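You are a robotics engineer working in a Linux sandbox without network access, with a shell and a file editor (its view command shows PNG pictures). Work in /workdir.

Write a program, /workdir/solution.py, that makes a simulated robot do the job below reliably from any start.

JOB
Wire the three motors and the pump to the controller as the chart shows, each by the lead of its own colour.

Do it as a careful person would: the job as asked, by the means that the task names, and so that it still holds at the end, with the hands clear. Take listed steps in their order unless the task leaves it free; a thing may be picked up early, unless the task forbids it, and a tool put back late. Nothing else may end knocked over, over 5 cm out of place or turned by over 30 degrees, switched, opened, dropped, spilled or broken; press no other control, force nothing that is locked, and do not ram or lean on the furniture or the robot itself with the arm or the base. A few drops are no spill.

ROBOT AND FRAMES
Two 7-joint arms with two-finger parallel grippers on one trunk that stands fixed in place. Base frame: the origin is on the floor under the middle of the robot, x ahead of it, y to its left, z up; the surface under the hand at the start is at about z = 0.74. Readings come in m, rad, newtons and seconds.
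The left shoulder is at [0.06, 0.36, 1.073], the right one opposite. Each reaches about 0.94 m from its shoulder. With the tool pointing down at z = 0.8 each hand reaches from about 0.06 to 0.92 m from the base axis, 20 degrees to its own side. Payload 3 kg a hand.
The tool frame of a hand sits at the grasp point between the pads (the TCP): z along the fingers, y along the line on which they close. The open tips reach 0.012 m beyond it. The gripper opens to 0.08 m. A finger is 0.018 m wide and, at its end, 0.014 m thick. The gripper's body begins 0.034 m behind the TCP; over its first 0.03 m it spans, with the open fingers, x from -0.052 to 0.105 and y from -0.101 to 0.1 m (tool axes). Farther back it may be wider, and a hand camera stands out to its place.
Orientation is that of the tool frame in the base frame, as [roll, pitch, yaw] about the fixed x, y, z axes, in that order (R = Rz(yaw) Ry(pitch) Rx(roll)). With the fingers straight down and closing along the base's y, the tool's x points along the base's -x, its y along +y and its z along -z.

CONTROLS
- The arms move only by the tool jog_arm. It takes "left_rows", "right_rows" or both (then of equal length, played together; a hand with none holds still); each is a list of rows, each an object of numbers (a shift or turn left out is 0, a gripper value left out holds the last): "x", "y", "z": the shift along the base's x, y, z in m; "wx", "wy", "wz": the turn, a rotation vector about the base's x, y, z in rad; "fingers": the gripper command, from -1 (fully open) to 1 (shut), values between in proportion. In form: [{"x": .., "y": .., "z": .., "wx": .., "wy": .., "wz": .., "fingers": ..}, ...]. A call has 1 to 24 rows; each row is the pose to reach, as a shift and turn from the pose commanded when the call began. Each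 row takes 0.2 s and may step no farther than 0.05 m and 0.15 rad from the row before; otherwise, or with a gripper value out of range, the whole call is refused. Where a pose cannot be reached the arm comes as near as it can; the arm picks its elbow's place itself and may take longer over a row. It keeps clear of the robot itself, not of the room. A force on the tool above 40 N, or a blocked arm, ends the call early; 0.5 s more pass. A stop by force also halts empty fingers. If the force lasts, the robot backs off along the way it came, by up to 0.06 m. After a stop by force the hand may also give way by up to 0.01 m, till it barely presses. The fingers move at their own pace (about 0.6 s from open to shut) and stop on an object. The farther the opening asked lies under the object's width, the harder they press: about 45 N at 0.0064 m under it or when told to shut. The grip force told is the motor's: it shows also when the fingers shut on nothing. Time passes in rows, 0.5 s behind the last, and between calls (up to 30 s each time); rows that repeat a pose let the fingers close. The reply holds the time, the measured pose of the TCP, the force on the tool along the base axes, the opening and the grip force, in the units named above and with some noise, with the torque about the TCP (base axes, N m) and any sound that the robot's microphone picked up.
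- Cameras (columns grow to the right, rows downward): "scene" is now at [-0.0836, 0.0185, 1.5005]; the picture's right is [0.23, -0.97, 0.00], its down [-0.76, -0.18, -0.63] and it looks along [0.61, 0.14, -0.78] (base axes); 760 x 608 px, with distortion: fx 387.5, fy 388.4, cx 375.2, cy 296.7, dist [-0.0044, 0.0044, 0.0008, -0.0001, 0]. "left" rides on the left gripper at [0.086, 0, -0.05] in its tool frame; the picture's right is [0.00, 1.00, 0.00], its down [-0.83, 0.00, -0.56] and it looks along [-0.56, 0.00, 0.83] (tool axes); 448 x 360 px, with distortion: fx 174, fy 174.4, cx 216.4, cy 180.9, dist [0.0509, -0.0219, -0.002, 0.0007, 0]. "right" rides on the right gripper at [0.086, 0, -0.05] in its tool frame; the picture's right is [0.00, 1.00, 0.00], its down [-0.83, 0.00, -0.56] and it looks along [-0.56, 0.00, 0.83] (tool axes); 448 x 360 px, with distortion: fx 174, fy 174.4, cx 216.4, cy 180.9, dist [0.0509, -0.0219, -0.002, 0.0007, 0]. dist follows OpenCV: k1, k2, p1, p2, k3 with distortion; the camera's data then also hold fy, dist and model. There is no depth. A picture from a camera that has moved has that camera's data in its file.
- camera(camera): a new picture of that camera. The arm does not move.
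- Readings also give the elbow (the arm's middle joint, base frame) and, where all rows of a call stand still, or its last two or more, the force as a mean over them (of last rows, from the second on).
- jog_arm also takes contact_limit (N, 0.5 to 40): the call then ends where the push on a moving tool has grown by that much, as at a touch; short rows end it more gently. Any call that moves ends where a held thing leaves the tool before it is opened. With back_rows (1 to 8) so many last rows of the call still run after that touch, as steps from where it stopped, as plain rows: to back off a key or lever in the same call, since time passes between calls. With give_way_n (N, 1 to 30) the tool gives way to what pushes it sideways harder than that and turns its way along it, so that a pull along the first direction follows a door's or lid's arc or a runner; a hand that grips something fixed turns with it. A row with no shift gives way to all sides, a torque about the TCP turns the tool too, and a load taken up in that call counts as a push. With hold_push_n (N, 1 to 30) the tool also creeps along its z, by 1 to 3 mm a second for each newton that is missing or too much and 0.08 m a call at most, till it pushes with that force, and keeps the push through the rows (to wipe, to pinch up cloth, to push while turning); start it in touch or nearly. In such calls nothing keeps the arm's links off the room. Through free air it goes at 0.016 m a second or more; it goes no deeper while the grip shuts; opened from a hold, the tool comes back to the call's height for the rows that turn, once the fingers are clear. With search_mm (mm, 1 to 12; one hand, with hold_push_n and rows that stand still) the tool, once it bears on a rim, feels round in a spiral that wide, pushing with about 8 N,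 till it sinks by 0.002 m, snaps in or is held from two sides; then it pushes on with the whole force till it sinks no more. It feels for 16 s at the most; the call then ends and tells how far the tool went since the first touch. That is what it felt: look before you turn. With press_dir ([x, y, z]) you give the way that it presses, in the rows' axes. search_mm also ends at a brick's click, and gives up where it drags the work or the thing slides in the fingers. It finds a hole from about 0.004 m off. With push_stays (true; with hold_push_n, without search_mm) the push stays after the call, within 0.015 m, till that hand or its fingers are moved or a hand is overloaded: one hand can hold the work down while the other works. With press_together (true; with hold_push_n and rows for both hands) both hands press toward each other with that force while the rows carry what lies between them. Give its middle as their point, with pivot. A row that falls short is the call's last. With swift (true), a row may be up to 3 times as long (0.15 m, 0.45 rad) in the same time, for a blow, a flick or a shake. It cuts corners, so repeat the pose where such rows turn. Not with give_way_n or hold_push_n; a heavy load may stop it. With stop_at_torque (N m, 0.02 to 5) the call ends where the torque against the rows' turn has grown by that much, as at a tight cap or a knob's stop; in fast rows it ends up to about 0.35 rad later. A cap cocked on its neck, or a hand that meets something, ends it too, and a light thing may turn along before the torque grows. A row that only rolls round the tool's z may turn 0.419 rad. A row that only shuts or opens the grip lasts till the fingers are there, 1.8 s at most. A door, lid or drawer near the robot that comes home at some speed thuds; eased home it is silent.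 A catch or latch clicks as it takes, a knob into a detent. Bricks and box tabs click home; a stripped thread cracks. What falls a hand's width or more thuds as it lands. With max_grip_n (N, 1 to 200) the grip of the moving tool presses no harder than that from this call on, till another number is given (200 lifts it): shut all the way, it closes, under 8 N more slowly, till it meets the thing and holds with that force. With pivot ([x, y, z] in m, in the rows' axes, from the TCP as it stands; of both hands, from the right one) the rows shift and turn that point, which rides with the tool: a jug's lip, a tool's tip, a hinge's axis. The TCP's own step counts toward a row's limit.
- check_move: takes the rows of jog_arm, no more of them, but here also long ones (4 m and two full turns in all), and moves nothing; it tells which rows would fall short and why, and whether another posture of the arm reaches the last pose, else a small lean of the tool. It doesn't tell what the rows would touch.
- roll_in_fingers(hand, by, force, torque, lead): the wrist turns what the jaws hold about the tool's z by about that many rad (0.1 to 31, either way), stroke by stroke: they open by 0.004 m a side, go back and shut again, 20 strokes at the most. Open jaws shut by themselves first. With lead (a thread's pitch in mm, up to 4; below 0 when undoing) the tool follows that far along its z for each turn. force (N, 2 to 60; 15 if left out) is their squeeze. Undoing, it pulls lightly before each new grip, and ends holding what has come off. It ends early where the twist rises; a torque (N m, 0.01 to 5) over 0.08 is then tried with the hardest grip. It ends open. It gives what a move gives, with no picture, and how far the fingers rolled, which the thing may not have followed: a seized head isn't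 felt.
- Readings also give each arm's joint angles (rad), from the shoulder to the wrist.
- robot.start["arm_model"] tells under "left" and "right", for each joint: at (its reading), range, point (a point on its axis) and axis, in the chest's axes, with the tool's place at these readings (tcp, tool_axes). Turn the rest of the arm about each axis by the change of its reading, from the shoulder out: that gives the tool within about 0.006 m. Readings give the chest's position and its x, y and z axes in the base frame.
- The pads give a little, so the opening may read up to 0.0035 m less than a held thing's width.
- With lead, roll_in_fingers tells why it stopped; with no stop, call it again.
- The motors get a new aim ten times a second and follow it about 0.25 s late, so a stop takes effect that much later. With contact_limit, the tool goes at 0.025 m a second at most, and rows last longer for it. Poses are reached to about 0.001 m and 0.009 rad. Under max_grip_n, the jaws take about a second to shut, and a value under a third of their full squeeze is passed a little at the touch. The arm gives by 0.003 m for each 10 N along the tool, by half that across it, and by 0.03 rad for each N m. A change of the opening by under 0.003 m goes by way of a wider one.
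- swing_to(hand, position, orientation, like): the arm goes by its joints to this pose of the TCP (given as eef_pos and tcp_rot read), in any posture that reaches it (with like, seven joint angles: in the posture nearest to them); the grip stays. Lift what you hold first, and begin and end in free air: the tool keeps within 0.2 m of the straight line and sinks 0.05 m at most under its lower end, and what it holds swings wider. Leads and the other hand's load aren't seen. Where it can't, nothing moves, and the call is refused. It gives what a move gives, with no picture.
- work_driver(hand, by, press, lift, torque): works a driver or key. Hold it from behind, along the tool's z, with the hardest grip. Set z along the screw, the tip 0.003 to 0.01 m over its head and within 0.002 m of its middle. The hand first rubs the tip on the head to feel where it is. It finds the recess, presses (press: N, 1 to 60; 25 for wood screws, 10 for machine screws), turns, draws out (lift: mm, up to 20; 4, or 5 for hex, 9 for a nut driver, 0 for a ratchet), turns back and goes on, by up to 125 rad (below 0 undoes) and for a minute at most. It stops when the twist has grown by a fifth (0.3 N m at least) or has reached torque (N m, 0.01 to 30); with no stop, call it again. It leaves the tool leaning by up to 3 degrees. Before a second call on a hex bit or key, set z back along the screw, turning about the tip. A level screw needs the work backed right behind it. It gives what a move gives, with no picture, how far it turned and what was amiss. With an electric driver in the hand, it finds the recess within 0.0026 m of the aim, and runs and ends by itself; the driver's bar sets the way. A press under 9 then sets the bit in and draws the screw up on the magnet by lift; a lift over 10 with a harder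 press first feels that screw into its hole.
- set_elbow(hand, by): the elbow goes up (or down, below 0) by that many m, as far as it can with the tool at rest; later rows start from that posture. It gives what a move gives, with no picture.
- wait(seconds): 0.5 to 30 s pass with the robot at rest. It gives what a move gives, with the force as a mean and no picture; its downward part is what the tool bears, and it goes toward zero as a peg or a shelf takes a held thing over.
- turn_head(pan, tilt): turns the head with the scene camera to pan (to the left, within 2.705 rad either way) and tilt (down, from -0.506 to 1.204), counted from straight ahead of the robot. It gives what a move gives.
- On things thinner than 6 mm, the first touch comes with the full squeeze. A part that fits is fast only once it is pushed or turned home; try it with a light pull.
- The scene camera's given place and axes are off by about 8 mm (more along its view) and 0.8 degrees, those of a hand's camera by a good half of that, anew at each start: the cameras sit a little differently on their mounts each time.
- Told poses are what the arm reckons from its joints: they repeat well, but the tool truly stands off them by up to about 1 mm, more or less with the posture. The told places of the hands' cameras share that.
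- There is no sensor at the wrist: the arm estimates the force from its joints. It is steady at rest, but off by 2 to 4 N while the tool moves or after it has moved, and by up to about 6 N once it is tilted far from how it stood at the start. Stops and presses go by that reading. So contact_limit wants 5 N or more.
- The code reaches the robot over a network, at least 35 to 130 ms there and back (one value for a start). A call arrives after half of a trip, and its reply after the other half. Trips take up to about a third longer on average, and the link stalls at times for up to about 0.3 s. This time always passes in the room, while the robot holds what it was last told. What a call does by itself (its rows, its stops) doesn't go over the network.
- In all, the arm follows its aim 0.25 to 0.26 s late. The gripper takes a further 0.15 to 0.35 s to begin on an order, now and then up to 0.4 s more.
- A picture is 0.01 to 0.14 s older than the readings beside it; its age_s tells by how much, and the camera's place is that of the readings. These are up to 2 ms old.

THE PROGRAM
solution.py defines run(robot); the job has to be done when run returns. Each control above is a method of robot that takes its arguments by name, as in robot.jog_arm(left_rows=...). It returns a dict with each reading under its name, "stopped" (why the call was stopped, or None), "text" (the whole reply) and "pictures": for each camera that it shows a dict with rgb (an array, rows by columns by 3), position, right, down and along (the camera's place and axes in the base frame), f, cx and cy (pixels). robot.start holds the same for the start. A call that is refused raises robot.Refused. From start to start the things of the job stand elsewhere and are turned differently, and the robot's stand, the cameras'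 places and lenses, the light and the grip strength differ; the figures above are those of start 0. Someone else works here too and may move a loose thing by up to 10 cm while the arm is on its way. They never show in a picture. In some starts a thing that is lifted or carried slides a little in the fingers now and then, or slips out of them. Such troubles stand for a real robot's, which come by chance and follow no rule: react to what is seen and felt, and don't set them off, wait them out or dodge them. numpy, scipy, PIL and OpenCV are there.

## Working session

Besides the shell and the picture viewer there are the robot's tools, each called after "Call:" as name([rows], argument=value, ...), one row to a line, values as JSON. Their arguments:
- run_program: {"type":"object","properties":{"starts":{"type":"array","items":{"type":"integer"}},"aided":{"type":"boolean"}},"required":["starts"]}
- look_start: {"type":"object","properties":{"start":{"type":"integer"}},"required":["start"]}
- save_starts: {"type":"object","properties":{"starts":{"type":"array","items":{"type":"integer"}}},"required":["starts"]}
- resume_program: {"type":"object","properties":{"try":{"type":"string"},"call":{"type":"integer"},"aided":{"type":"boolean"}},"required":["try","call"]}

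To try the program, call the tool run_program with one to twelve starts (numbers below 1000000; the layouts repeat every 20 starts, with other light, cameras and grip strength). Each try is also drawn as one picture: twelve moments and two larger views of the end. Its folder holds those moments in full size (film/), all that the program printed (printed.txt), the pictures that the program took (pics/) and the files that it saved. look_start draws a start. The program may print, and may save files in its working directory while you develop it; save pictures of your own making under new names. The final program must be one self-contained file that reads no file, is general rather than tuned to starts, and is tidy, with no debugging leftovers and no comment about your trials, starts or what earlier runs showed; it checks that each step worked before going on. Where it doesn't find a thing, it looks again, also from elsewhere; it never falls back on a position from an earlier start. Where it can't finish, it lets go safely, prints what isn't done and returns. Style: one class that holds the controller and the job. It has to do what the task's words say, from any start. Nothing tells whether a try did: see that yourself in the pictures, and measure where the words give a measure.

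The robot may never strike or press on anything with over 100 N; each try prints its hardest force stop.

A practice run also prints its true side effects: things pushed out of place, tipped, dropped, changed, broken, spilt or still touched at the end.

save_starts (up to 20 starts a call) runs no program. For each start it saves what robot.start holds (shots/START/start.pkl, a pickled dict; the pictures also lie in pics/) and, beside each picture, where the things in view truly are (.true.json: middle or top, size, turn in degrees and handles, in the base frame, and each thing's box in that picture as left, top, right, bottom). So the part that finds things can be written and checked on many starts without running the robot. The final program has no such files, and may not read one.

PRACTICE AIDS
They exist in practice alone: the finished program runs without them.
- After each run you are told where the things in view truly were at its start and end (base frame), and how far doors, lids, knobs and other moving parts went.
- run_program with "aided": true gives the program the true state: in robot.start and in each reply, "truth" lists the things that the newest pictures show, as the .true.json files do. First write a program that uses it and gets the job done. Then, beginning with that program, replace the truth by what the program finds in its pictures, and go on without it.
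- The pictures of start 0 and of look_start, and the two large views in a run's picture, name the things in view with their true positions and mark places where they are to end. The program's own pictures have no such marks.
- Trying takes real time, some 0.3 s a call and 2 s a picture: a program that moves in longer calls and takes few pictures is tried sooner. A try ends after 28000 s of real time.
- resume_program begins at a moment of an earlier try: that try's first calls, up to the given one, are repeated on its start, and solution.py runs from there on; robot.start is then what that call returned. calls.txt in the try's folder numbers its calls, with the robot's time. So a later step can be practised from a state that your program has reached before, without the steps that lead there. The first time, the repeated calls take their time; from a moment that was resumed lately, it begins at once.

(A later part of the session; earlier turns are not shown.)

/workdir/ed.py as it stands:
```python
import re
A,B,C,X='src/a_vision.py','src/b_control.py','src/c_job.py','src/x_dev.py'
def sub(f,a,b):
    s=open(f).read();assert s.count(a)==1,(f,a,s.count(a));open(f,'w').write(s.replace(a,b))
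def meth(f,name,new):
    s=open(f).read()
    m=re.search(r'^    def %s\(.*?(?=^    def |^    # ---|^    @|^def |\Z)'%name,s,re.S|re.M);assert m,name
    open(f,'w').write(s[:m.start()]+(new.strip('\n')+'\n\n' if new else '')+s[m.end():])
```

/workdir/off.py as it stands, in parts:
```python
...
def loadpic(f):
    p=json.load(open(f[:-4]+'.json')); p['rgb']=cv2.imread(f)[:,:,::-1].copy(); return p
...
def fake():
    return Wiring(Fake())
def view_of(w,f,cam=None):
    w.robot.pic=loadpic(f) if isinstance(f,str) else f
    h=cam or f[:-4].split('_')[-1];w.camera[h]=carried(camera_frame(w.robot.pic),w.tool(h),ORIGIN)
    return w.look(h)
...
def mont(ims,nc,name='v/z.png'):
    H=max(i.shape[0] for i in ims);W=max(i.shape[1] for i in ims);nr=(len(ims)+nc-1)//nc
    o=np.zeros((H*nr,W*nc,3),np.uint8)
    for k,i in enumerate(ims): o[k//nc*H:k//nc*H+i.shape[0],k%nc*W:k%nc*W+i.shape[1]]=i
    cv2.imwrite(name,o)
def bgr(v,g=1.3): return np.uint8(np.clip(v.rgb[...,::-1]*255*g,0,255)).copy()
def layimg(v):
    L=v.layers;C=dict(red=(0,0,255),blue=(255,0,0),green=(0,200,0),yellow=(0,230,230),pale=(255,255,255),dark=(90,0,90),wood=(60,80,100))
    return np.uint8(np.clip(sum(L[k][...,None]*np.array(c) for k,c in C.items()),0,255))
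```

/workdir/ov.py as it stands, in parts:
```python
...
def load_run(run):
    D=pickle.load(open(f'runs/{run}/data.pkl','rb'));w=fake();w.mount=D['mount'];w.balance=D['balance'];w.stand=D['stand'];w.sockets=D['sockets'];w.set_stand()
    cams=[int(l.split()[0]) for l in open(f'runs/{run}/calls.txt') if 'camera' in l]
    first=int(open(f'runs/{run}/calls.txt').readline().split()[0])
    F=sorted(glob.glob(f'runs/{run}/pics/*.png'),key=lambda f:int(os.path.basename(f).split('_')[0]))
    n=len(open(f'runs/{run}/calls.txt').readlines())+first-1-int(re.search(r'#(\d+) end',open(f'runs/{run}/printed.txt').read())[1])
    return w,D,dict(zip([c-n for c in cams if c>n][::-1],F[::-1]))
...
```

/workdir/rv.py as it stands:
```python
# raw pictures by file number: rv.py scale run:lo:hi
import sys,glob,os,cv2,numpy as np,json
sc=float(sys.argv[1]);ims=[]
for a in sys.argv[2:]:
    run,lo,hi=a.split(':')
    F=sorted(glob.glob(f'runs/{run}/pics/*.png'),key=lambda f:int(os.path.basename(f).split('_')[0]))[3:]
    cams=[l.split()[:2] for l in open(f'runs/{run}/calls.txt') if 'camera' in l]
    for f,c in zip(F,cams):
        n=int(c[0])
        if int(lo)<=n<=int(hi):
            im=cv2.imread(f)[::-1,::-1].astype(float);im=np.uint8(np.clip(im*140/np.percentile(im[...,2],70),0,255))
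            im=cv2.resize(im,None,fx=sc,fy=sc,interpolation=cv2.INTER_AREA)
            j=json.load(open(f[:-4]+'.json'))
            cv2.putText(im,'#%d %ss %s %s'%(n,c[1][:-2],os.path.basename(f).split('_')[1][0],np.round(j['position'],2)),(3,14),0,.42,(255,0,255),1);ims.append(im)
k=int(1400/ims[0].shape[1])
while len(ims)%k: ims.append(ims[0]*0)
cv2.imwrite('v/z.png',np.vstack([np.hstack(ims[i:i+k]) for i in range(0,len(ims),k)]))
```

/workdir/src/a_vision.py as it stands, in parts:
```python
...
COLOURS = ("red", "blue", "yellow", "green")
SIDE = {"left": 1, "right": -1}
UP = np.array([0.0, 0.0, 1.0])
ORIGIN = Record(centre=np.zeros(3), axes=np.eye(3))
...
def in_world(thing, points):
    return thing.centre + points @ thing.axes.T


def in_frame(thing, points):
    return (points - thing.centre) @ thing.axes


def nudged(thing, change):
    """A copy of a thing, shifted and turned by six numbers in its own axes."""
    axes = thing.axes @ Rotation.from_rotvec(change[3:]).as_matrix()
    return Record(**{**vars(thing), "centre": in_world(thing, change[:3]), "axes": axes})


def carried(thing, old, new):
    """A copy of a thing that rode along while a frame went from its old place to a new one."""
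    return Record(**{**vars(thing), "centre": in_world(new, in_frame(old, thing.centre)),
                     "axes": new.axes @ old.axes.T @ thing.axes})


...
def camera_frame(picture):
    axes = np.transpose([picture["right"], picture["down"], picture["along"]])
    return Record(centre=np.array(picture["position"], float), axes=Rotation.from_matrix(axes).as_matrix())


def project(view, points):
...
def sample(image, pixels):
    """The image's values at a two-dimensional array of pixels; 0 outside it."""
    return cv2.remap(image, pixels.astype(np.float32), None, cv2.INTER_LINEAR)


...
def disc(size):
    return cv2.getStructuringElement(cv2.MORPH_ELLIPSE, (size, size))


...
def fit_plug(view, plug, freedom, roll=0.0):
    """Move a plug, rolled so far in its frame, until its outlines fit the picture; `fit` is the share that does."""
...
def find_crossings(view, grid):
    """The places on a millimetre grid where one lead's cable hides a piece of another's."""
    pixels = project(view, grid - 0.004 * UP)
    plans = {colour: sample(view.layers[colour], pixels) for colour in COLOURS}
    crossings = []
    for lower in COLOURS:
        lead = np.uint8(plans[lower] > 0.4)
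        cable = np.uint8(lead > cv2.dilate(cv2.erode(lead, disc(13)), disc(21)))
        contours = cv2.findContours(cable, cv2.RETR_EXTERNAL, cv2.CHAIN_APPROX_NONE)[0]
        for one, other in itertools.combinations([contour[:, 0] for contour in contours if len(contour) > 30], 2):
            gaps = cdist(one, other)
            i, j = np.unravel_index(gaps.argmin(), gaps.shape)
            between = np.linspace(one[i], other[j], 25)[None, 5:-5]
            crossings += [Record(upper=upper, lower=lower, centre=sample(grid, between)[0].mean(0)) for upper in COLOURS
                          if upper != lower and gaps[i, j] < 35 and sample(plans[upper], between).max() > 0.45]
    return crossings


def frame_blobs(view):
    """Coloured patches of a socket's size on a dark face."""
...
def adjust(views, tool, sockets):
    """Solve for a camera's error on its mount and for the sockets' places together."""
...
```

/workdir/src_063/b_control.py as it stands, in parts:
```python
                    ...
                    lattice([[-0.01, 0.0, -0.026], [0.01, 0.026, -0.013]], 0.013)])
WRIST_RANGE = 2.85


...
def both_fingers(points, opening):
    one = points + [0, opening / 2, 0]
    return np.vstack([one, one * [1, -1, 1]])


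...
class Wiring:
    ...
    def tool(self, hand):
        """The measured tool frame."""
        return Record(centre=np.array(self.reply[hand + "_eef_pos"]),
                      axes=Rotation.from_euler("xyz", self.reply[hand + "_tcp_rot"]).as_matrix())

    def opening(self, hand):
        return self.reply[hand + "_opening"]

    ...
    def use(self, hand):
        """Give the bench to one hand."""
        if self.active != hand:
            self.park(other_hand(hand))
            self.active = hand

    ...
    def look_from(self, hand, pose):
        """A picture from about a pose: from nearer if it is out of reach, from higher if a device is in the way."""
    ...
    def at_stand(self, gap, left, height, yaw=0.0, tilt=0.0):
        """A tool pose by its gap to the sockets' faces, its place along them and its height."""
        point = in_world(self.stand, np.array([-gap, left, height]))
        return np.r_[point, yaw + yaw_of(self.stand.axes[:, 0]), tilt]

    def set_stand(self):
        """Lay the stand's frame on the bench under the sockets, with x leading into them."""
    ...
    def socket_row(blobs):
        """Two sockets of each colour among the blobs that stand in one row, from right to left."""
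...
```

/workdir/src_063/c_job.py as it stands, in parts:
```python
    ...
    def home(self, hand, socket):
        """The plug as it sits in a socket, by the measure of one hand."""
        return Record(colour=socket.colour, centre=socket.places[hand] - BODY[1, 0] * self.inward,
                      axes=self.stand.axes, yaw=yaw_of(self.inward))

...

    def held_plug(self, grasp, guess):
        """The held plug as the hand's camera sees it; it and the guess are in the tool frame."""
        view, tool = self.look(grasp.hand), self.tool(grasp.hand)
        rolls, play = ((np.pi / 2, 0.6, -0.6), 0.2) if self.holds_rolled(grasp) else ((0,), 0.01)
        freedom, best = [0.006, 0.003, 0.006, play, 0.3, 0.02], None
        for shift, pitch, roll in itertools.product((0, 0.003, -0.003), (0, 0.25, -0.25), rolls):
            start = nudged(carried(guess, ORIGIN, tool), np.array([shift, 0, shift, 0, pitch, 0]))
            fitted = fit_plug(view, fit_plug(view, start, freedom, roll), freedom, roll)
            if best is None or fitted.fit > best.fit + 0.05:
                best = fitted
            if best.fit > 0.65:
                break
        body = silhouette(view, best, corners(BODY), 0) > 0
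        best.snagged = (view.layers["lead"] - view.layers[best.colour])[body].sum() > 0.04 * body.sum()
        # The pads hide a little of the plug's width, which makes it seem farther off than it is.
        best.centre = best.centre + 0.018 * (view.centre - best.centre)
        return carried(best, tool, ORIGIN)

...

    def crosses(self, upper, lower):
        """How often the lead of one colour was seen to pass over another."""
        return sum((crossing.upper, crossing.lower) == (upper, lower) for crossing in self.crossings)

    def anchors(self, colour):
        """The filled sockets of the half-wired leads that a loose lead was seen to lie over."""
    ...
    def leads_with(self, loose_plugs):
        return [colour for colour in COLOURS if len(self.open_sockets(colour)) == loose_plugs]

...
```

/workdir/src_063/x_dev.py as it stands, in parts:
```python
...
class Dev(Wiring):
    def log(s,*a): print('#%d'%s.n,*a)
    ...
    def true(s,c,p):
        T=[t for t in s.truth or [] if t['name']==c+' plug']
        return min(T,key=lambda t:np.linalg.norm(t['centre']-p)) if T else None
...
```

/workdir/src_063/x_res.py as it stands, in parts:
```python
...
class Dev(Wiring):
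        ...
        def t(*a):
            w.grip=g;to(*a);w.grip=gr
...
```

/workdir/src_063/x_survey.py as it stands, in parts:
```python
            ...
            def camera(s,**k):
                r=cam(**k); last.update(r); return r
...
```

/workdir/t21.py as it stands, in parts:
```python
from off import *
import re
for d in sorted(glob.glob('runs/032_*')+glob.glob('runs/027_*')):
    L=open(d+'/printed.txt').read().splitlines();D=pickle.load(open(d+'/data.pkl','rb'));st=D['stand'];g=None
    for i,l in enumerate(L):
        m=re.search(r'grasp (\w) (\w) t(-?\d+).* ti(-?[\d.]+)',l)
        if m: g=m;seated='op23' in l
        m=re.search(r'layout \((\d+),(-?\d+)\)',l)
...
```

View /workdir/v/y.png

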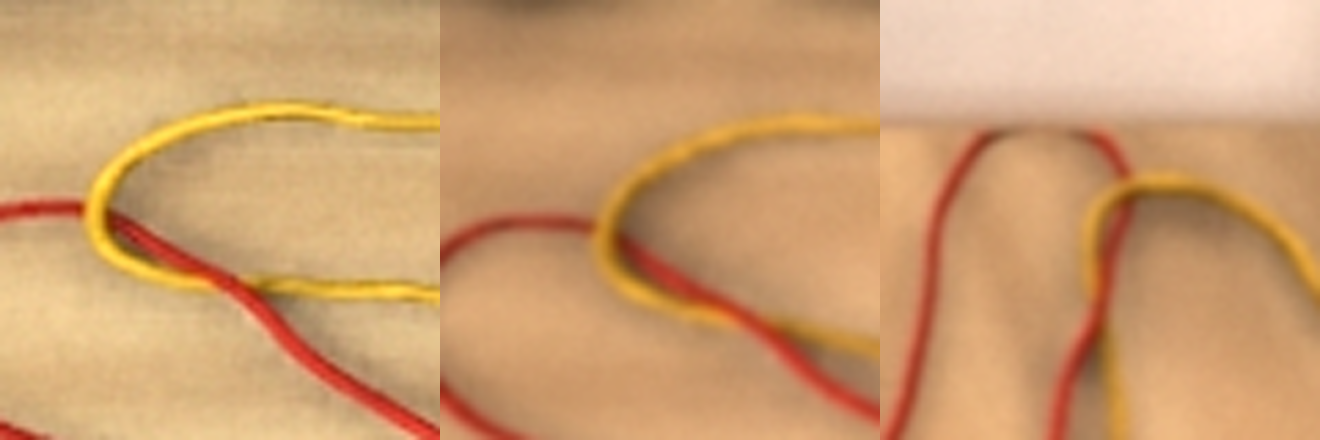

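View /workdir/v/z.png

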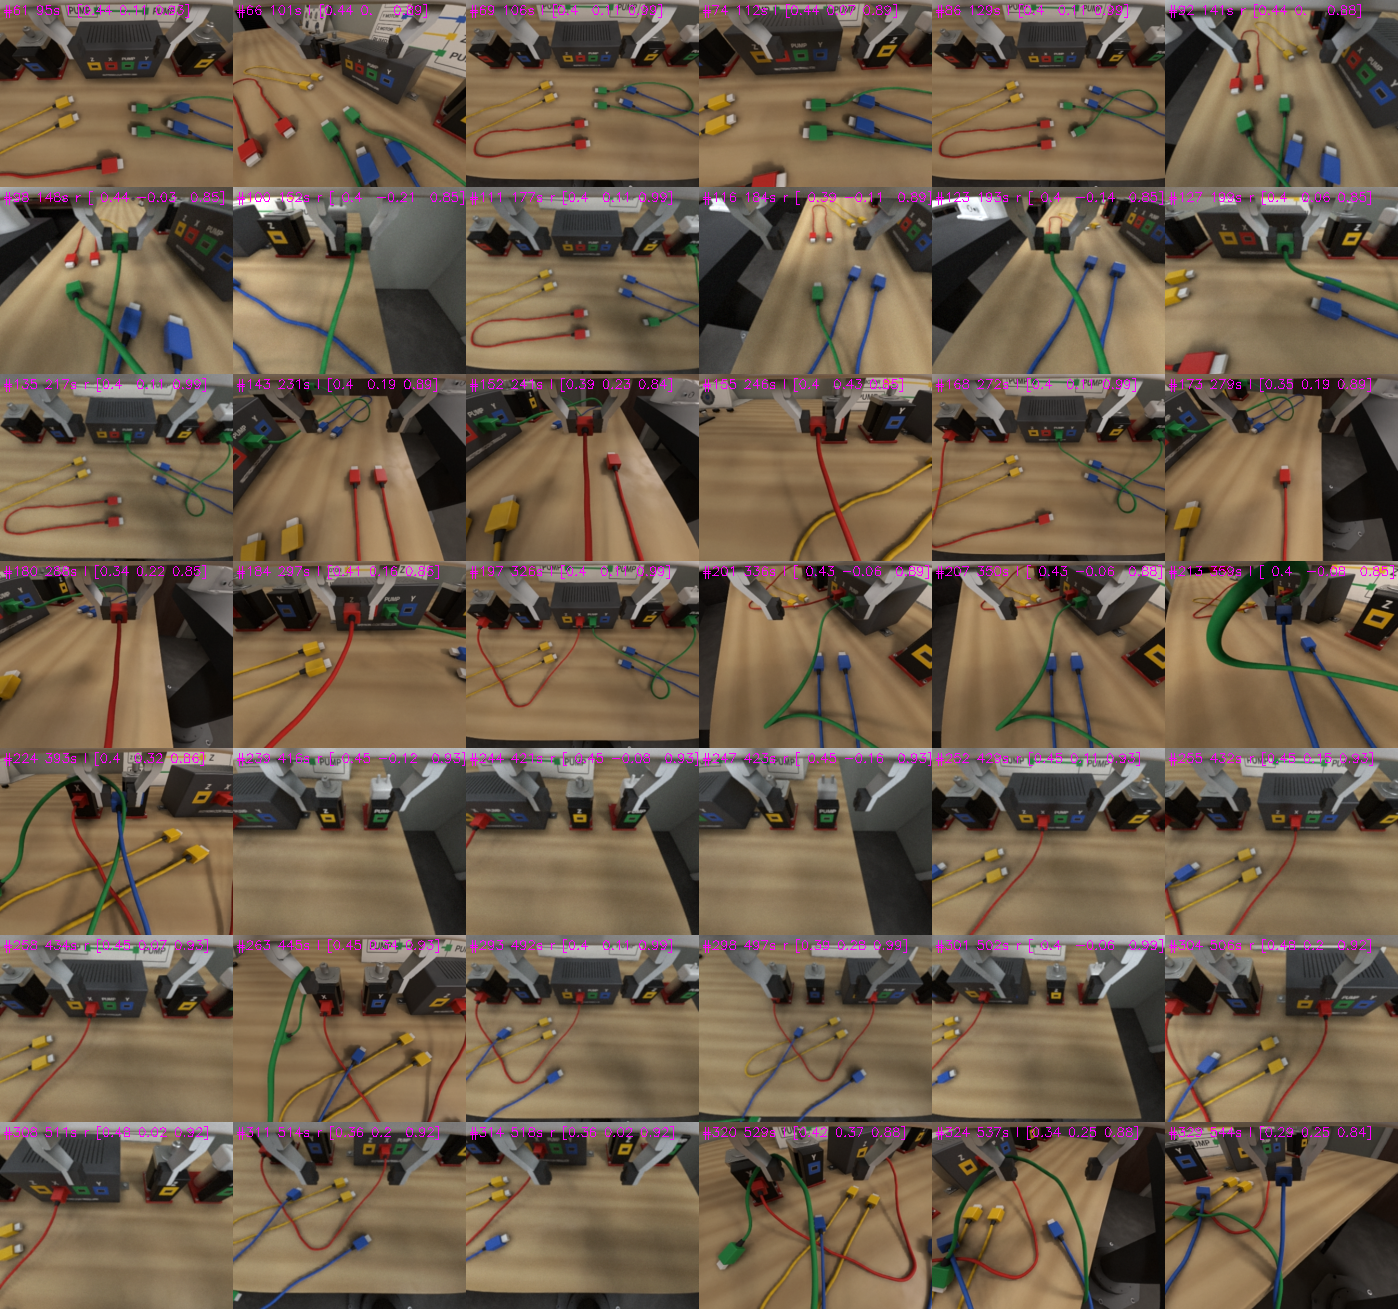

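```bash
cd /workdir && python3 rv.py 1 065_start271:200:224 065_start271:263:263 065_start271:320:320 065_start268:360:400; tail -22 runs/065_start268/calls.txt | tr '\n' ';'; sed -n 205,226p runs/065_start271/calls.txt | tr '\n' ';'
```

```text
367 660.4 s camera;368 662.4 s jog_arm;369 665.0 s jog_arm;370 672.9 s jog_arm;371 674.1 s jog_arm;372 675.5 s jog_arm;373 679.6 s jog_arm;374 683.4 s jog_arm;375 684.4 s wait;376 685.1 s jog_arm;377 686.2 s wait;378 686.2 s camera;379 688.6 s jog_arm;380 689.6 s wait;381 690.7 s wait;382 690.7 s camera;383 695.5 s jog_arm;384 699.5 s jog_arm;385 700.5 s wait;386 701.6 s wait;387 701.6 s camera;388 704.4 s jog_arm;205 349.4 s jog_arm;206 350.5 s wait;207 350.6 s camera;208 353.2 s jog_arm;209 354.3 s wait;210 356.3 s jog_arm;211 357.7 s jog_arm;212 359.4 s jog_arm;213 359.4 s camera;214 361.9 s jog_arm;215 375.7 s jog_arm;216 380.8 s jog_arm;217 383.0 s jog_arm;218 385.6 s jog_arm;219 386.7 s wait;220 387.5 s jog_arm;221 391.5 s jog_arm;222 392.6 s wait;223 393.4 s jog_arm;224 393.5 s camera;225 396.0 s jog_arm;226 397.1 s wait;
```

View /workdir/v/z.png

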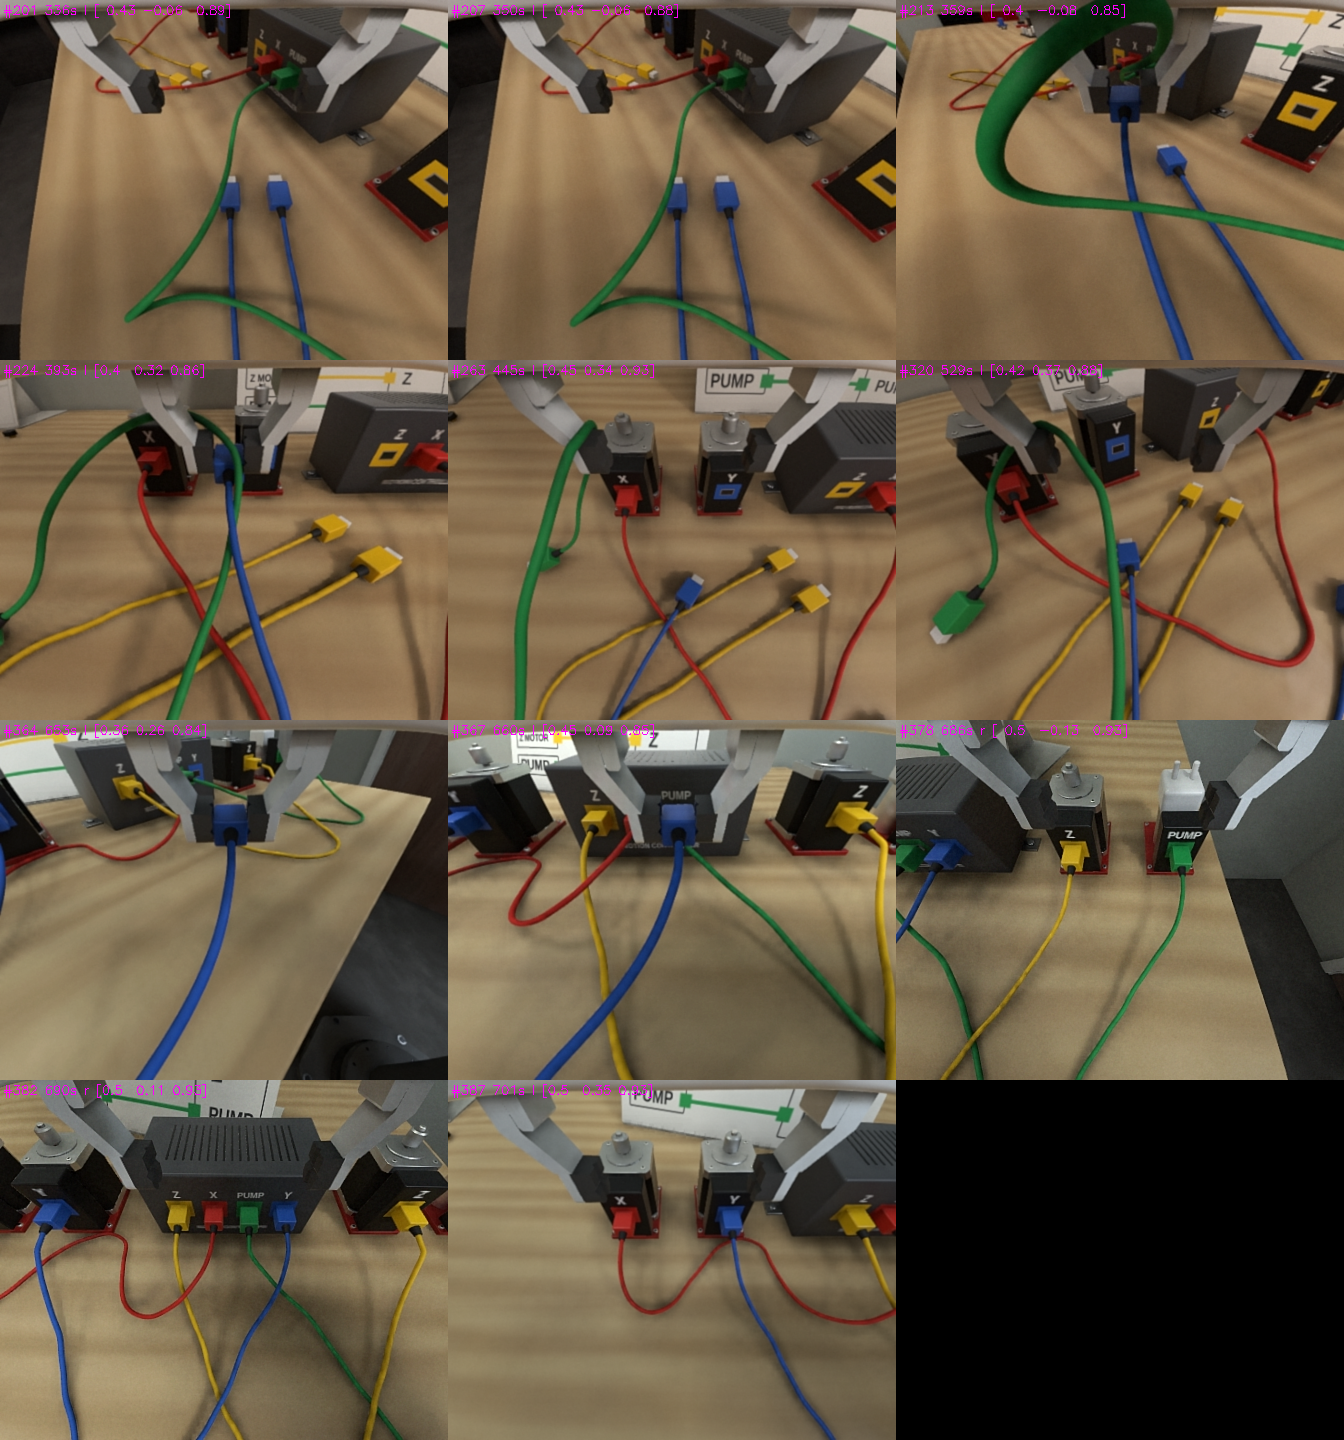

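```bash
cd /workdir && cat src/x_peek.py res.py; sed -n 80,88p src/x_dev.py; cat > cr.py <<'E'
from off import *
def raw(run):
    F=sorted(glob.glob(f'runs/{run}/pics/*.png'),key=lambda f:int(os.path.basename(f).split('_')[0]))[3:]
    return dict(zip([int(l.split()[0]) for l in open(f'runs/{run}/calls.txt') if 'camera' in l],F))
def rig(D,x,y):
    w=fake();w.sockets=[Record(centre=np.array([x,y+d,.785])) for d in (-.2,.2)];w.set_stand()
    for n in sorted(D)[:2]: view_of(w,D[n])
    return w
if __name__=='__main__':
    D=raw('065_start250');w=rig(D,.78,.01);ims=[]
    for n in (57,85,113,127,144):
        v=view_of(w,D[n]);print(n,[(c.upper,c.lower,c.centre[:2]) for c in find_crossings(v,w.grid)])
        px=project(v,w.grid-.004*UP)[170:270,520:660]
        ims+=[cv2.resize(np.vstack([sample(i,px)[::-1,::-1] for i in (bgr(v),layimg(v))]),None,fx=2,fy=2)]
    mont(ims,5)
E
python3 cr.py
```

```text
def run(robot):
    w=Wiring(robot)
    for h in SIDE: w.park(h)
    robot.turn_head(pan=-0.3,tilt=0.95)
    robot.camera(camera='scene')
    w.look_from('right',np.array([0.42,-0.36,0.86,0.6,0.3]))
# res.py RUN filled(e.g. 00000001) active  < code : dev build that restores the measured stand, for resume_program
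import sys,pickle,subprocess
run,filled,active=sys.argv[1:4]
D=open(f'runs/{run}/data.pkl','rb').read()
code=''.join('        '+l for l in sys.stdin)
s=open('src/x_dev.py').read()
s+='PAD=%d'%(2500*('wire()' in code))+f'''

def run(robot):
    np.set_printoptions(precision=3,suppress=True,linewidth=200)
    D=pickle.loads({D!r});robot.start['pictures']=dict.fromkeys(SIDE,dict(right=[1,0,0],down=[0,1,0],along=[0,0,1],position=[0,0,0]));w=Dev(robot);w.settle()
    for h in SIDE: w.camera[h]=D['camera'][h] if 'camera' in D else carried(camera_frame(w.take(w.robot.camera(camera=h))['pictures'][h]),w.tool(h),ORIGIN)
    w.mount,w.balance,w.stand,w.sockets=D['mount'],D['balance'],D['stand'],D['sockets'];w.set_stand();w.active={active!r}
    for k,f in zip(w.sockets,{filled!r}):
        k.filled=k.pushed=f=='1';k.cover=1
    w.set_latched({filled.count('1')})
    def tr(c,tag=''):
        for t in w.robot.camera(camera=w.active).get('truth',[]):
            if t['name']==c+' plug' and t['centre'][2]<.78: w.log('T',tag,w.rel(np.array(t['centre']),3),{{k:v for k,v in t.items() if k in ('yaw','tilt','size')}})
    try:
{code}
    finally:
        for k in w.sockets: vars(k).pop('grasp',0)
        pickle.dump(dict(marks=w.marks,mount=w.mount,balance=w.balance,stand=w.stand,sockets=w.sockets),open('data.pkl','wb'))
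        w.log('end');print(' '*PAD)
Dev.set_latched=lambda w,n:setattr(w,'sounds',['snap']*n) if hasattr(w,'sounds') else setattr(w,'latched',n)
'''
open('src/x_res.py','w').write(s);subprocess.run(['./mk.sh','x_res'])
        finally:
            for k in s.sockets: vars(k).pop('grasp',0)
            pickle.dump(dict(marks=s.marks,mount=s.mount,camera=s.camera,balance=s.balance,stand=s.stand,sockets=s.sockets),open('data.pkl','wb'))
            s.log('end');print(' '*2500)


def run(robot):
    np.set_printoptions(precision=3,suppress=True,linewidth=200)
    Dev(robot).run()
57 [('yellow', 'red', array([0.694, 0.26 ])), ('red', 'yellow', array([0.6745, 0.2195]))]
85 [('yellow', 'red', array([0.693 , 0.2425]))]
113 []
127 []
144 [('yellow', 'red', array([0.691 , 0.2385]))]
```

View /workdir/v/z.png

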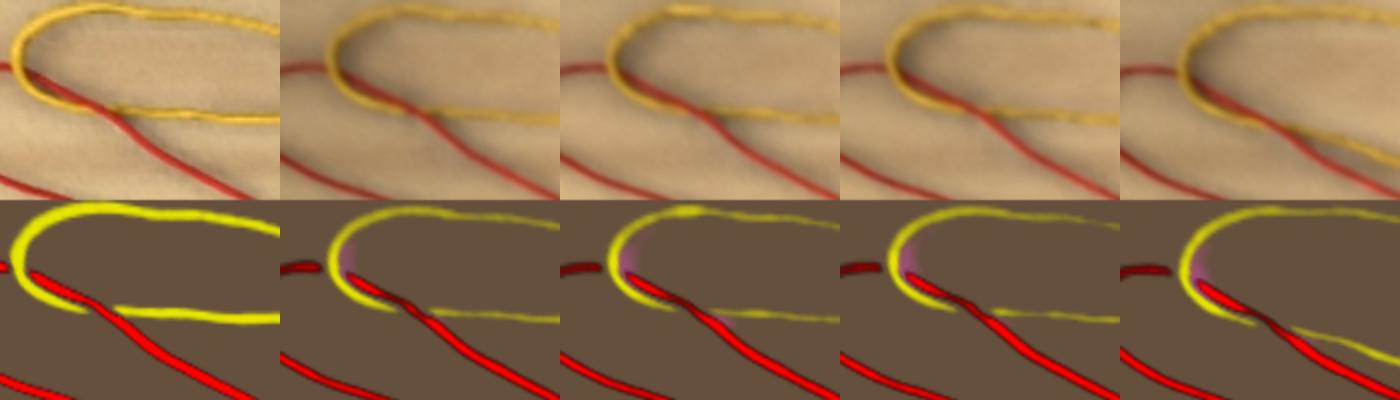

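```bash
cd /workdir && cat > cr2.py <<'E'
from ov import *
from collections import Counter,defaultdict
from multiprocessing import Pool
def fc(view,grid,t1,t2,gap=35,span=5):
    pixels = project(view, grid - 0.004 * UP)
    plans = {colour: sample(view.layers[colour], pixels) for colour in COLOURS}
    crossings = []
    for lower in COLOURS:
        lead = np.uint8(plans[lower] > t1)
        cable = np.uint8(lead > cv2.dilate(cv2.erode(np.uint8(plans[lower] > .4), disc(13)), disc(21)))
        contours = cv2.findContours(cable, cv2.RETR_EXTERNAL, cv2.CHAIN_APPROX_NONE)[0]
        for one, other in itertools.combinations([contour[:, 0] for contour in contours if len(contour) > 30], 2):
            gaps = cdist(one, other)
            i, j = np.unravel_index(gaps.argmin(), gaps.shape)
            between = np.linspace(one[i], other[j], 25)[None, span:-span]
            crossings += [upper[0]+lower[0] for upper in COLOURS
                          if upper != lower and gaps[i, j] < gap and sample(plans[upper], between).max() > t2]
    return ' '.join(sorted(crossings))
V=[(.4,.45),(.3,.3),(.2,.2),(.12,.15),(.2,.1),(.3,.1)]
def job(run):
    try:
        w,D,F=load_run(run);n=min(k for k in F if k>D['marks'][0])
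    except Exception as e: return None
    if n<40 or n>90: return None
    out=[]
    for b in (0,.8):
        p=loadpic(F[n])
        if b: p['rgb']=cv2.GaussianBlur(p['rgb'],(0,0),b)
        v=view_of(w,p,F[n][:-4].split('_')[-1]);out.append([fc(v,w.grid,*a) for a in V])
    return run,out
if __name__=='__main__':
    runs=[r.split('/')[1] for r in sorted(glob.glob('runs/0*/data.pkl')) if r.split('/')[1][:3] in ('017','020','027','032','038','063')]
    R=[r for r in Pool(4).map(job,runs) if r];L=defaultdict(list)
    for run,o in R: L[int(run.split('start')[1])%20].append((run,o))
    tot=np.zeros((2,len(V)))
    for l in sorted(L):
        c=Counter(x for _,o in L[l] for b in o for x in b);m=c.most_common(1)[0][0]
        e=np.sum([[[x!=m for x in b] for b in o] for _,o in L[l]],0);tot+=e
        if len(c)>1 or m: print(l,len(L[l]),c.most_common(4),e.tolist())
    print(len(R),tot)
E
python3 cr2.py
```

```text
0 6 [('ry yr', 72)] [[0, 0, 0, 0, 0, 0], [0, 0, 0, 0, 0, 0]]
7 4 [('ry ry ry', 31), ('gb ry ry ry', 17)] [[2, 3, 3, 2, 3, 3], [0, 0, 0, 1, 0, 0]]
8 8 [('ry yr', 94), ('ry ry yr', 2)] [[0, 0, 0, 0, 0, 0], [0, 1, 0, 0, 0, 1]]
10 5 [('ry yr', 58), ('yr', 2)] [[0, 0, 0, 0, 0, 0], [2, 0, 0, 0, 0, 0]]
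11 4 [('gb', 17), ('gb gb gb', 15), ('', 9), ('gb gb', 7)] [[3, 3, 3, 4, 3, 3], [1, 1, 3, 3, 3, 1]]
15 8 [('gb gb ry yr yr yr', 32), ('gb ry yr yr yr', 32), ('ry yr yr yr', 26), ('gb gb ry ry yr yr yr', 3)] [[4, 4, 5, 3, 6, 5], [7, 6, 6, 6, 6, 6]]
68 [[ 9. 10. 11.  9. 12. 11.]
 [10.  8.  9. 10.  9.  8.]]
```

```bash
cd /workdir && cat > cr3.py <<'E'
from cr import *
from cr2 import *
D=raw('065_start250');w=rig(D,.78,.01)
for n in (57,85,113,127,144):
    v=view_of(w,D[n]);print(n,[fc(v,w.grid,*a) for a in V])
def job(run):
    w,D,F=load_run(run);out=[]
    for m in D['marks'][:14]:
        n=min(k for k in F if k>m);o=[]
        for b in (0,1.):
            p=loadpic(F[n])
            if b: p['rgb']=cv2.GaussianBlur(p['rgb'],(0,0),b)
            v=view_of(w,p,F[n][:-4].split('_')[-1]);o.append([fc(v,w.grid,*a) for a in V])
        out.append((run,n,o))
    return out
def wv(s):
    s=s.split();return {x for x in s if x[::-1] in s and x[0]<x[1]}
runs=[r.split('/')[1] for r in sorted(glob.glob('runs/0*/data.pkl')) if r.split('/')[1][:3] in ('032','038','063')]
R=sum(Pool(4).map(job,runs),[]);print(len(R))
miss=np.zeros((2,len(V)));extra=miss*0;tot=0
for run,n,o in R:
    c=Counter(x for s in o[0] for x in wv(s));t={x for x in c if c[x]>=3};tot+=len(t)
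    miss+=[[len(t-wv(s)) for s in b] for b in o];extra+=[[len(wv(s)-t) for s in b] for b in o]
print(tot,miss,extra,sep='\n')
E
python3 cr3.py
```

```text
57 ['ry yr', 'ry yr', 'ry yr', 'ry yr', 'ry yr', 'ry yr']
85 ['yr', 'ry yr', 'ry yr', 'ry yr', 'ry yr', 'ry yr']
113 ['', 'ry yr', 'ry yr', 'ry yr', 'ry yr', 'ry yr']
127 ['', 'yr', 'ry yr', 'ry yr', 'ry yr', 'yr']
144 ['yr', 'ry yr', 'ry yg yr', 'ry yr', 'ry yg yr', 'ry yr']
413
99
[[12. 11.  2.  2.  0.  9.]
 [24. 19. 15. 14. 15. 18.]]
[[0. 0. 1. 3. 2. 1.]
 [1. 1. 3. 2. 5. 4.]]
```

```bash
cd /workdir && cat > rg.py <<'E'
from cr import *
def held_view(w,f):
    v=view_of(w,f);h=f[:-4].split('_')[-1]
    p=w.robot.start['pictures'][h];return Record(**{**vars(v),**vars(carried(camera_frame(p),w.tool(h),ORIGIN))})
pts=np.array([[.009,.008,.006],[.009,.011,-.008],[.01,.019,-.022],[.01,.02,-.034]])
RING=np.vstack([np.linspace(a,b,15) for a,b in zip(pts,pts[1:])])
if __name__=='__main__':
  ims=[]
  for run,ns in (('065_start271',(213,224,127)),('065_start268',(364,)),('065_start250',(97,154))):
    D=raw(run);w=rig(D,.7,0)
    for n in ns:
        v=held_view(w,D[n]);im=cv2.resize(bgr(v),None,fx=2,fy=2)
        for p in project(v,np.vstack([both_fingers(RING,.0172),np.linspace([.021,-.03,-.036],[.021,.03,-.036],30)])): cv2.circle(im,tuple(int(x) for x in p*2+.5),1,(255,0,255),-1)
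        ims.append(im[420:,220:660][::-1,::-1])
  mont(ims,3)
E
python3 rg.py
```

```text
(no output)
```

View /workdir/v/z.png

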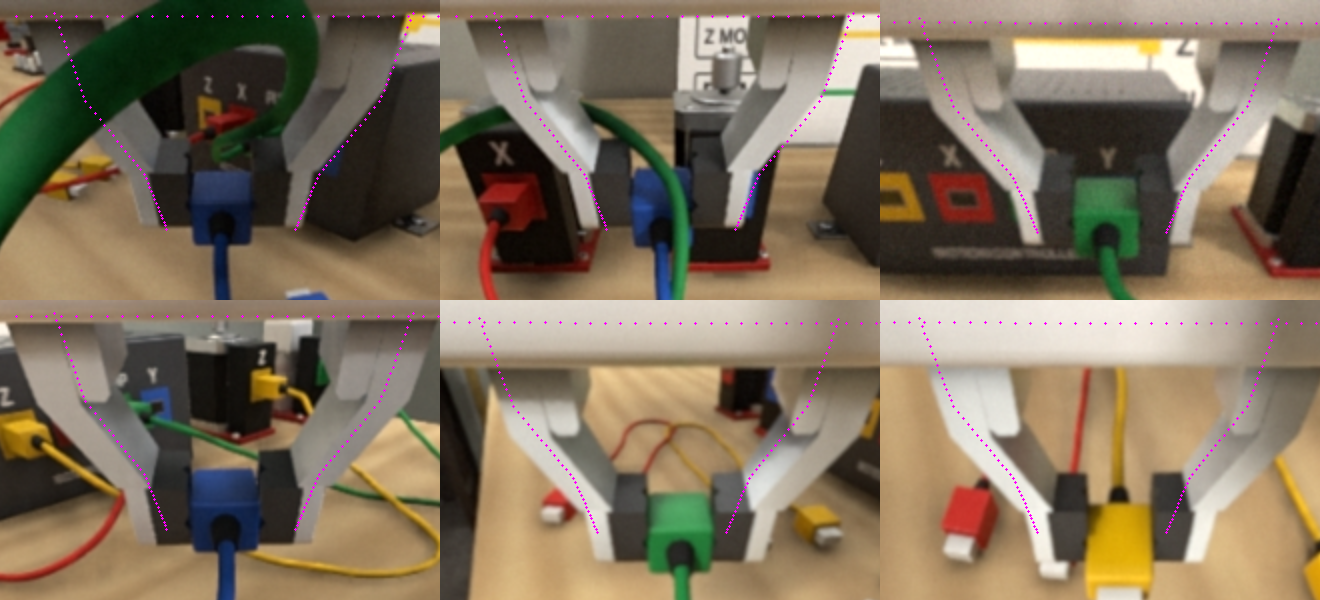

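```bash
cd /workdir && cat > rg2.py <<'E'
from rg import *
from ov import load_run
from multiprocessing import Pool
RING=np.vstack([np.linspace([.009,.004,.003],[.01,.017,-.022],25),np.linspace([.01,.017,-.023],[.01,.017,-.034],12)])
def job(run):
    w,D,F=load_run(run);out=[]
    for n,f in F.items():
        if n<60: continue
        im=cv2.imread(f)
        v=held_view(w,f);v=nudged(v,w.mount[f[:-4].split('_')[-1]])
        if sample(v.layers['dark'],project(v,both_fingers(np.array([[.009,.004,.004]]),.0172)[None])).mean()<.4 or sample(v.layers['lead'],project(v,np.array([[[0,0,.002]]]))).mean()<.6: continue
        px=project(v,both_fingers(RING,.0172)[None]);s=sample(v.layers['lead'],px).mean()
        im=bgr(v)
        for p in px[0,::3]: im[min(int(p[1]+.5),359),int(p[0]+.5)]=(255,0,255)
        im=im[200:,120:320][::-1,::-1].copy();cv2.putText(im,'%s #%d %.3f'%(run[:3]+run[8:],n,s),(3,150),0,.42,(255,0,255),1)
        out.append((s,im))
    return out
runs=[r.split('/')[1] for r in sorted(glob.glob('runs/0*/data.pkl')) if r.split('/')[1][:3] in ('020','027','032','038','063')]
R=sorted(sum(Pool(4).map(job,runs),[]),key=lambda r:-r[0]);print(len(R),np.array([r[0] for r in R[:30]]))
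mont([r[1] for r in R[:14]],7)
D=raw('065_start271');w=rig(D,.7,0);v=held_view(w,D[213]);print(sample(v.layers['lead'],project(v,both_fingers(RING,.0172)[None])).mean())
E
python3 rg2.py
```

```text
1022 [0.2639 0.2313 0.2206 0.1972 0.1972 0.1969 0.1821 0.1794 0.1711 0.1631 0.1611 0.1608 0.1549 0.145  0.1365 0.1346 0.1339 0.1307 0.1301 0.1293 0.1216 0.1205 0.1167 0.1126 0.1112 0.1073 0.1014 0.1008
 0.0946 0.0937]
0.14019829
```

View /workdir/v/z.png

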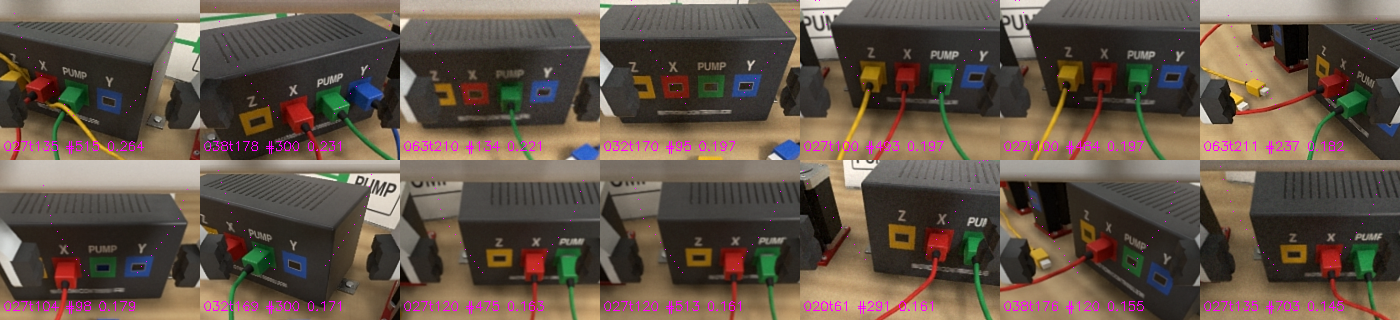

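```bash
cd /workdir && python3 - <<'E'
s=open('rg2.py').read()
s=s.replace("    for n,f in F.items():\n        if n<60: continue","""    import re
    T=open(f'runs/{run}/printed.txt').read().splitlines()
    N={min([k for k in F if k>int(l.split()[0][1:])]+[9999]) for l in T if ' grasp ' in l and re.search(r' 1[678]\\.\\d$',l) and min([k for k in F if k>int(l.split()[0][1:])]+[9999])<int(l.split()[0][1:])+5}
    N|={max(k for k in F if k<=int(l.split()[0][1:])) for l in T if ' push' in l and '~' not in l or 'UNSOUND' in l}
    for n,f in F.items():
        if n not in N: continue""")
open('rg2.py','w').write(s)
E
python3 rg2.py
```

```text
1005 [0.0937 0.0867 0.0584 0.038  0.0375 0.0374 0.037  0.034  0.0329 0.032  0.0319 0.0271 0.027  0.027  0.024  0.0129 0.0124 0.0076 0.0066 0.0061 0.006  0.0051 0.0044 0.0035 0.0035 0.0035 0.0034 0.0034
 0.0032 0.003 ]
0.14019829
```

View /workdir/v/z.png

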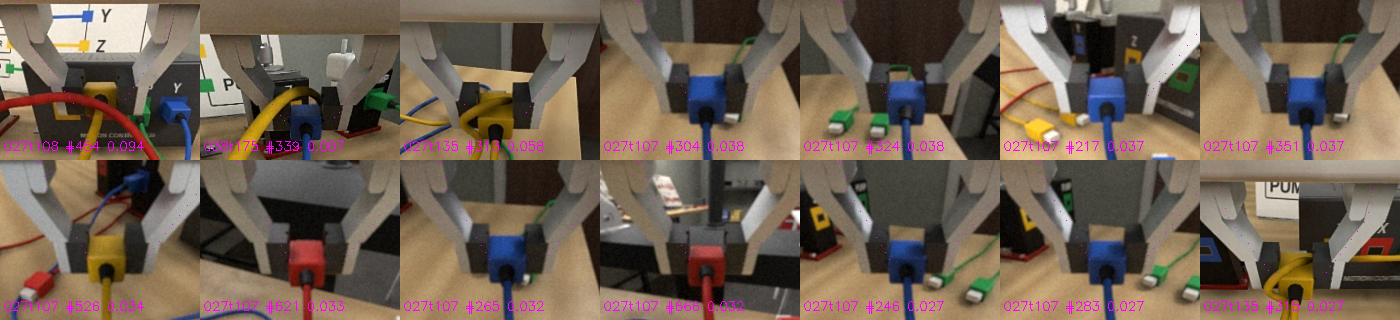

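```bash
cd /workdir && cp -r src src_065 && python3 - <<'E'
from ed import *
sub(A,'''        lead = np.uint8(plans[lower] > 0.4)
        cable = np.uint8(lead > cv2.dilate(cv2.erode(lead, disc(13)), disc(21)))
''','''        plugs = cv2.dilate(cv2.erode(np.uint8(plans[lower] > 0.4), disc(13)), disc(21))
        cable = np.uint8((plans[lower] > 0.17) > plugs)
''')
sub(A,"sample(plans[upper], between).max() > 0.45]","sample(plans[upper], between).max() > 0.12]")
sub(B,'''WRIST_RANGE = 2.85
''','''FINGER_MIDLINE = np.vstack([np.linspace([0.009, 0.004, 0.003], [0.01, 0.017, -0.022], 25),
                            np.linspace([0.01, 0.017, -0.023], [0.01, 0.017, -0.034], 12)])
WRIST_RANGE = 2.85
''')
sub(C,'''        best.snagged = (view.layers["lead"] - view.layers[best.colour])[body].sum() > 0.04 * body.sum()
''','''        best.snagged = ((view.layers["lead"] - view.layers[best.colour])[body].sum() > 0.04 * body.sum()
                        or self.is_entangled(grasp.hand, view))
''')
sub(C,'''    def held_plug(self''','''    def is_entangled(self, hand, view):
        """Whether a hand's new picture shows a cable across one of its fingers."""
        fingers = in_world(self.tool(hand), both_fingers(FINGER_MIDLINE, self.opening(hand)))
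        return sample(view.layers["lead"], project(view, fingers[None])).mean() > 0.045

    def held_plug(self''')
meth(C,'crosses','''    def crosses(self, upper, lower):
        """How often the lead of one colour passes over another; while both lie loose, earlier sightings count."""
        remembered = (upper, lower) in self.overlaps and {upper, lower} <= set(self.leads_with(2))
        return max(sum((crossing.upper, crossing.lower) == (upper, lower) for crossing in self.crossings), remembered)
''')
E
cat > mkdata.py <<'E'
from cr import *
for run in sys.argv[1:]:
    D=raw(run);N=sorted(D);w=fake();cam={h:Record(**vars(w.camera[h])) for h in SIDE}
    w.sockets=w.socket_row(sum((frame_blobs(view_of(w,D[n])) for n in N[:2]),[]));w.set_stand()
    for h,ns in (('right',N[2:8]),('left',N[8:14])):
        vs=[view_of(w,D[n]) for n in ns];o=w.sockets[::SIDE[h]]
        m,c,s=adjust(vs,carried(ORIGIN,cam[h],vs[-1]),o);w.mount[h]=m
        for k,x in zip(o[2:],c[2:]): k.places[h]=x
    for k in w.sockets: k.centre=np.mean(list(k.places.values()),0)
    w.set_stand();print(run,w.stand.centre,s)
    pickle.dump(dict(marks=[],mount=w.mount,camera=cam,balance=w.balance,stand=w.stand,sockets=w.sockets),open(f'runs/{run}/data.pkl','wb'))
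E
python3 mkdata.py 065_start268 065_start271 065_start250 065_start240
python3 res.py 065_start268 11111111 left <<'E'
for h,m,gap,z in (('right',0,.115,.13),('right',0,.13,.13),('right',0,.1,.13),('right',-.235,.115,.13),('left',0,.115,.13),('left',.235,.115,.13)):
    w.use(h);v=w.look_from(h,w.at_stand(gap,m,z,-np.pi*SIDE[h]))
    o=[]
    for k in w.sockets:
        if abs(in_frame(w.stand,k.centre)[1]-m)<.07:
            hm=w.home(h,k);p=fit_plug(v,hm,[.004,.002,.0005,.01,.03,.05]);t=w.true(k.colour,hm.centre)
            o.append('%s %s f%.2f T%s'%(k.colour[0],(in_frame(hm,p.centre)*1e3).round(1),p.fit,(in_frame(hm,np.array(t['centre']))*1e3).round(1) if t else ''))
    w.log(h,gap,*o)
E
```

```text
065_start268 [0.6287 0.1107 0.7392] [0, 2, 4, 4, 6, 6, 5, 2]Traceback (most recent call last):
  File "/workdir/mkdata.py", line 4, in <module>
    w.sockets=w.socket_row(sum((frame_blobs(view_of(w,D[n])) for n in N[:2]),[]));w.set_stand()
                                                                                  ~~~~~~~~~~~^^
  File "<string>", line 790, in set_stand
IndexError: too many indices for array: array is 1-dimensional, but 2 were indexed
```

Call:
resume_program(try="065_start268", call=387, aided=true)

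```text
start 268: the program ran to its end; ended at 758 s after 34 calls; force stops 0; side effects: none; picture: runs/066_start268/film.png
truly, at the start (base frame, m): red lead middle [0.493, 0.288, 0.743]; red plug middle [0.406, 0.175, 0.747], turned 151.0 degrees; red plug middle [0.445, 0.153, 0.747], turned 151.0 degrees; blue lead middle [0.528, -0.069, 0.742]; blue plug middle [0.557, 0.071, 0.747], turned -20.0 degrees; blue plug middle [0.598, 0.055, 0.747], turned -21.0 degrees; yellow lead middle [0.562, 0.362, 0.743]; yellow plug middle [0.557, 0.22, 0.747], turned -177.0 degrees; yellow plug middle [0.6, 0.223, 0.747], turned -173.0 degrees; green lead middle [0.436, -0.159, 0.742]; green plug middle [0.432, -0.016, 0.747], turned -7.0 degrees; green plug middle [0.476, -0.021, 0.747], turned -7.0 degrees
truly, at the end (base frame, m): red lead middle [0.57, 0.266, 0.758]; red plug middle [0.618, 0.128, 0.785], turned 90.0 degrees; red plug middle [0.618, 0.4, 0.785], turned -90.0 degrees; blue lead middle [0.491, 0.177, 0.757]; blue plug middle [0.618, 0.29, 0.785], turned -90.0 degrees; blue plug middle [0.618, 0.056, 0.786], turned -91.0 degrees; yellow lead middle [0.492, 0.051, 0.755]; yellow plug middle [0.618, -0.07, 0.785], turned -90.0 degrees; yellow plug middle [0.618, 0.164, 0.785], turned -90.0 degrees; green lead middle [0.498, -0.048, 0.758]; green plug middle [0.615, 0.093, 0.786], turned -92.0 degrees; green plug middle [0.618, -0.18, 0.785], turned -91.0 degrees; wiring chart middle [0.938, 0.227, 0.873], turned -109.0 degrees
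#6 right 0.115 b [ 1.3 -0.7  0.1] f0.40 T[ 1.5 -0.5  1.9] g [-1.7 -0.1 -0.2] f0.47 T[-1.6  0.6  1.9] r [ 1.6 -0.4 -0.5] f0.36 T[ 1.5 -0.4  0.8] y [ 1.4 -1.1  0.1] f0.26 T[ 1.3 -0.4  0.8]
#9 right 0.13 b [ 1.5 -0.5  0.1] f0.21 T[ 1.5 -0.5  1.9] g [-1.4  0.1 -0.2] f0.27 T[-1.6  0.6  1.9] r [ 1.8 -0.5 -0.1] f0.17 T[ 1.5 -0.4  0.8] y [ 1.3 -1.1  0. ] f0.21 T[ 1.3 -0.4  0.8]
#14 right 0.1 b [ 1.3 -0.6 -0.1] f0.54 T[ 1.5 -0.5  1.9] g [-1.7 -0.1 -0.4] f0.52 T[-1.6  0.6  1.9] r [ 1.7 -0.1 -0.7] f0.50 T[ 1.5 -0.4  0.8] y [ 1.3 -0.8 -0. ] f0.42 T[ 1.3 -0.4  0.8]
#19 right 0.115 g [ 1.5 -0.3 -0.1] f0.47 T[ 1.7 -0.5  1.2] y [ 1.6 -0.5 -0.3] f0.42 T[ 1.5 -0.4  0.9]
#27 left 0.115 b [ 0.8 -0.2 -0.2] f0.42 T[ 0.6 -1.3  1.5] g [-2.4  0.5 -0.4] f0.50 T[-2.5  0.   1.6] r [-0.1  0.1 -0.5] f0.41 T[-0.1 -1.2  1. ] y [-0.5 -0.6  0.1] f0.31 T[ 0.  -1.2  1. ]
#34 left 0.115 b [ 1.  -0.4  0.1] f0.32 T[ 1.2 -1.3  0.8] r [ 1.8 -0.2 -0.3] f0.44 T[ 2.5 -0.3  0.3]
#34 end
```

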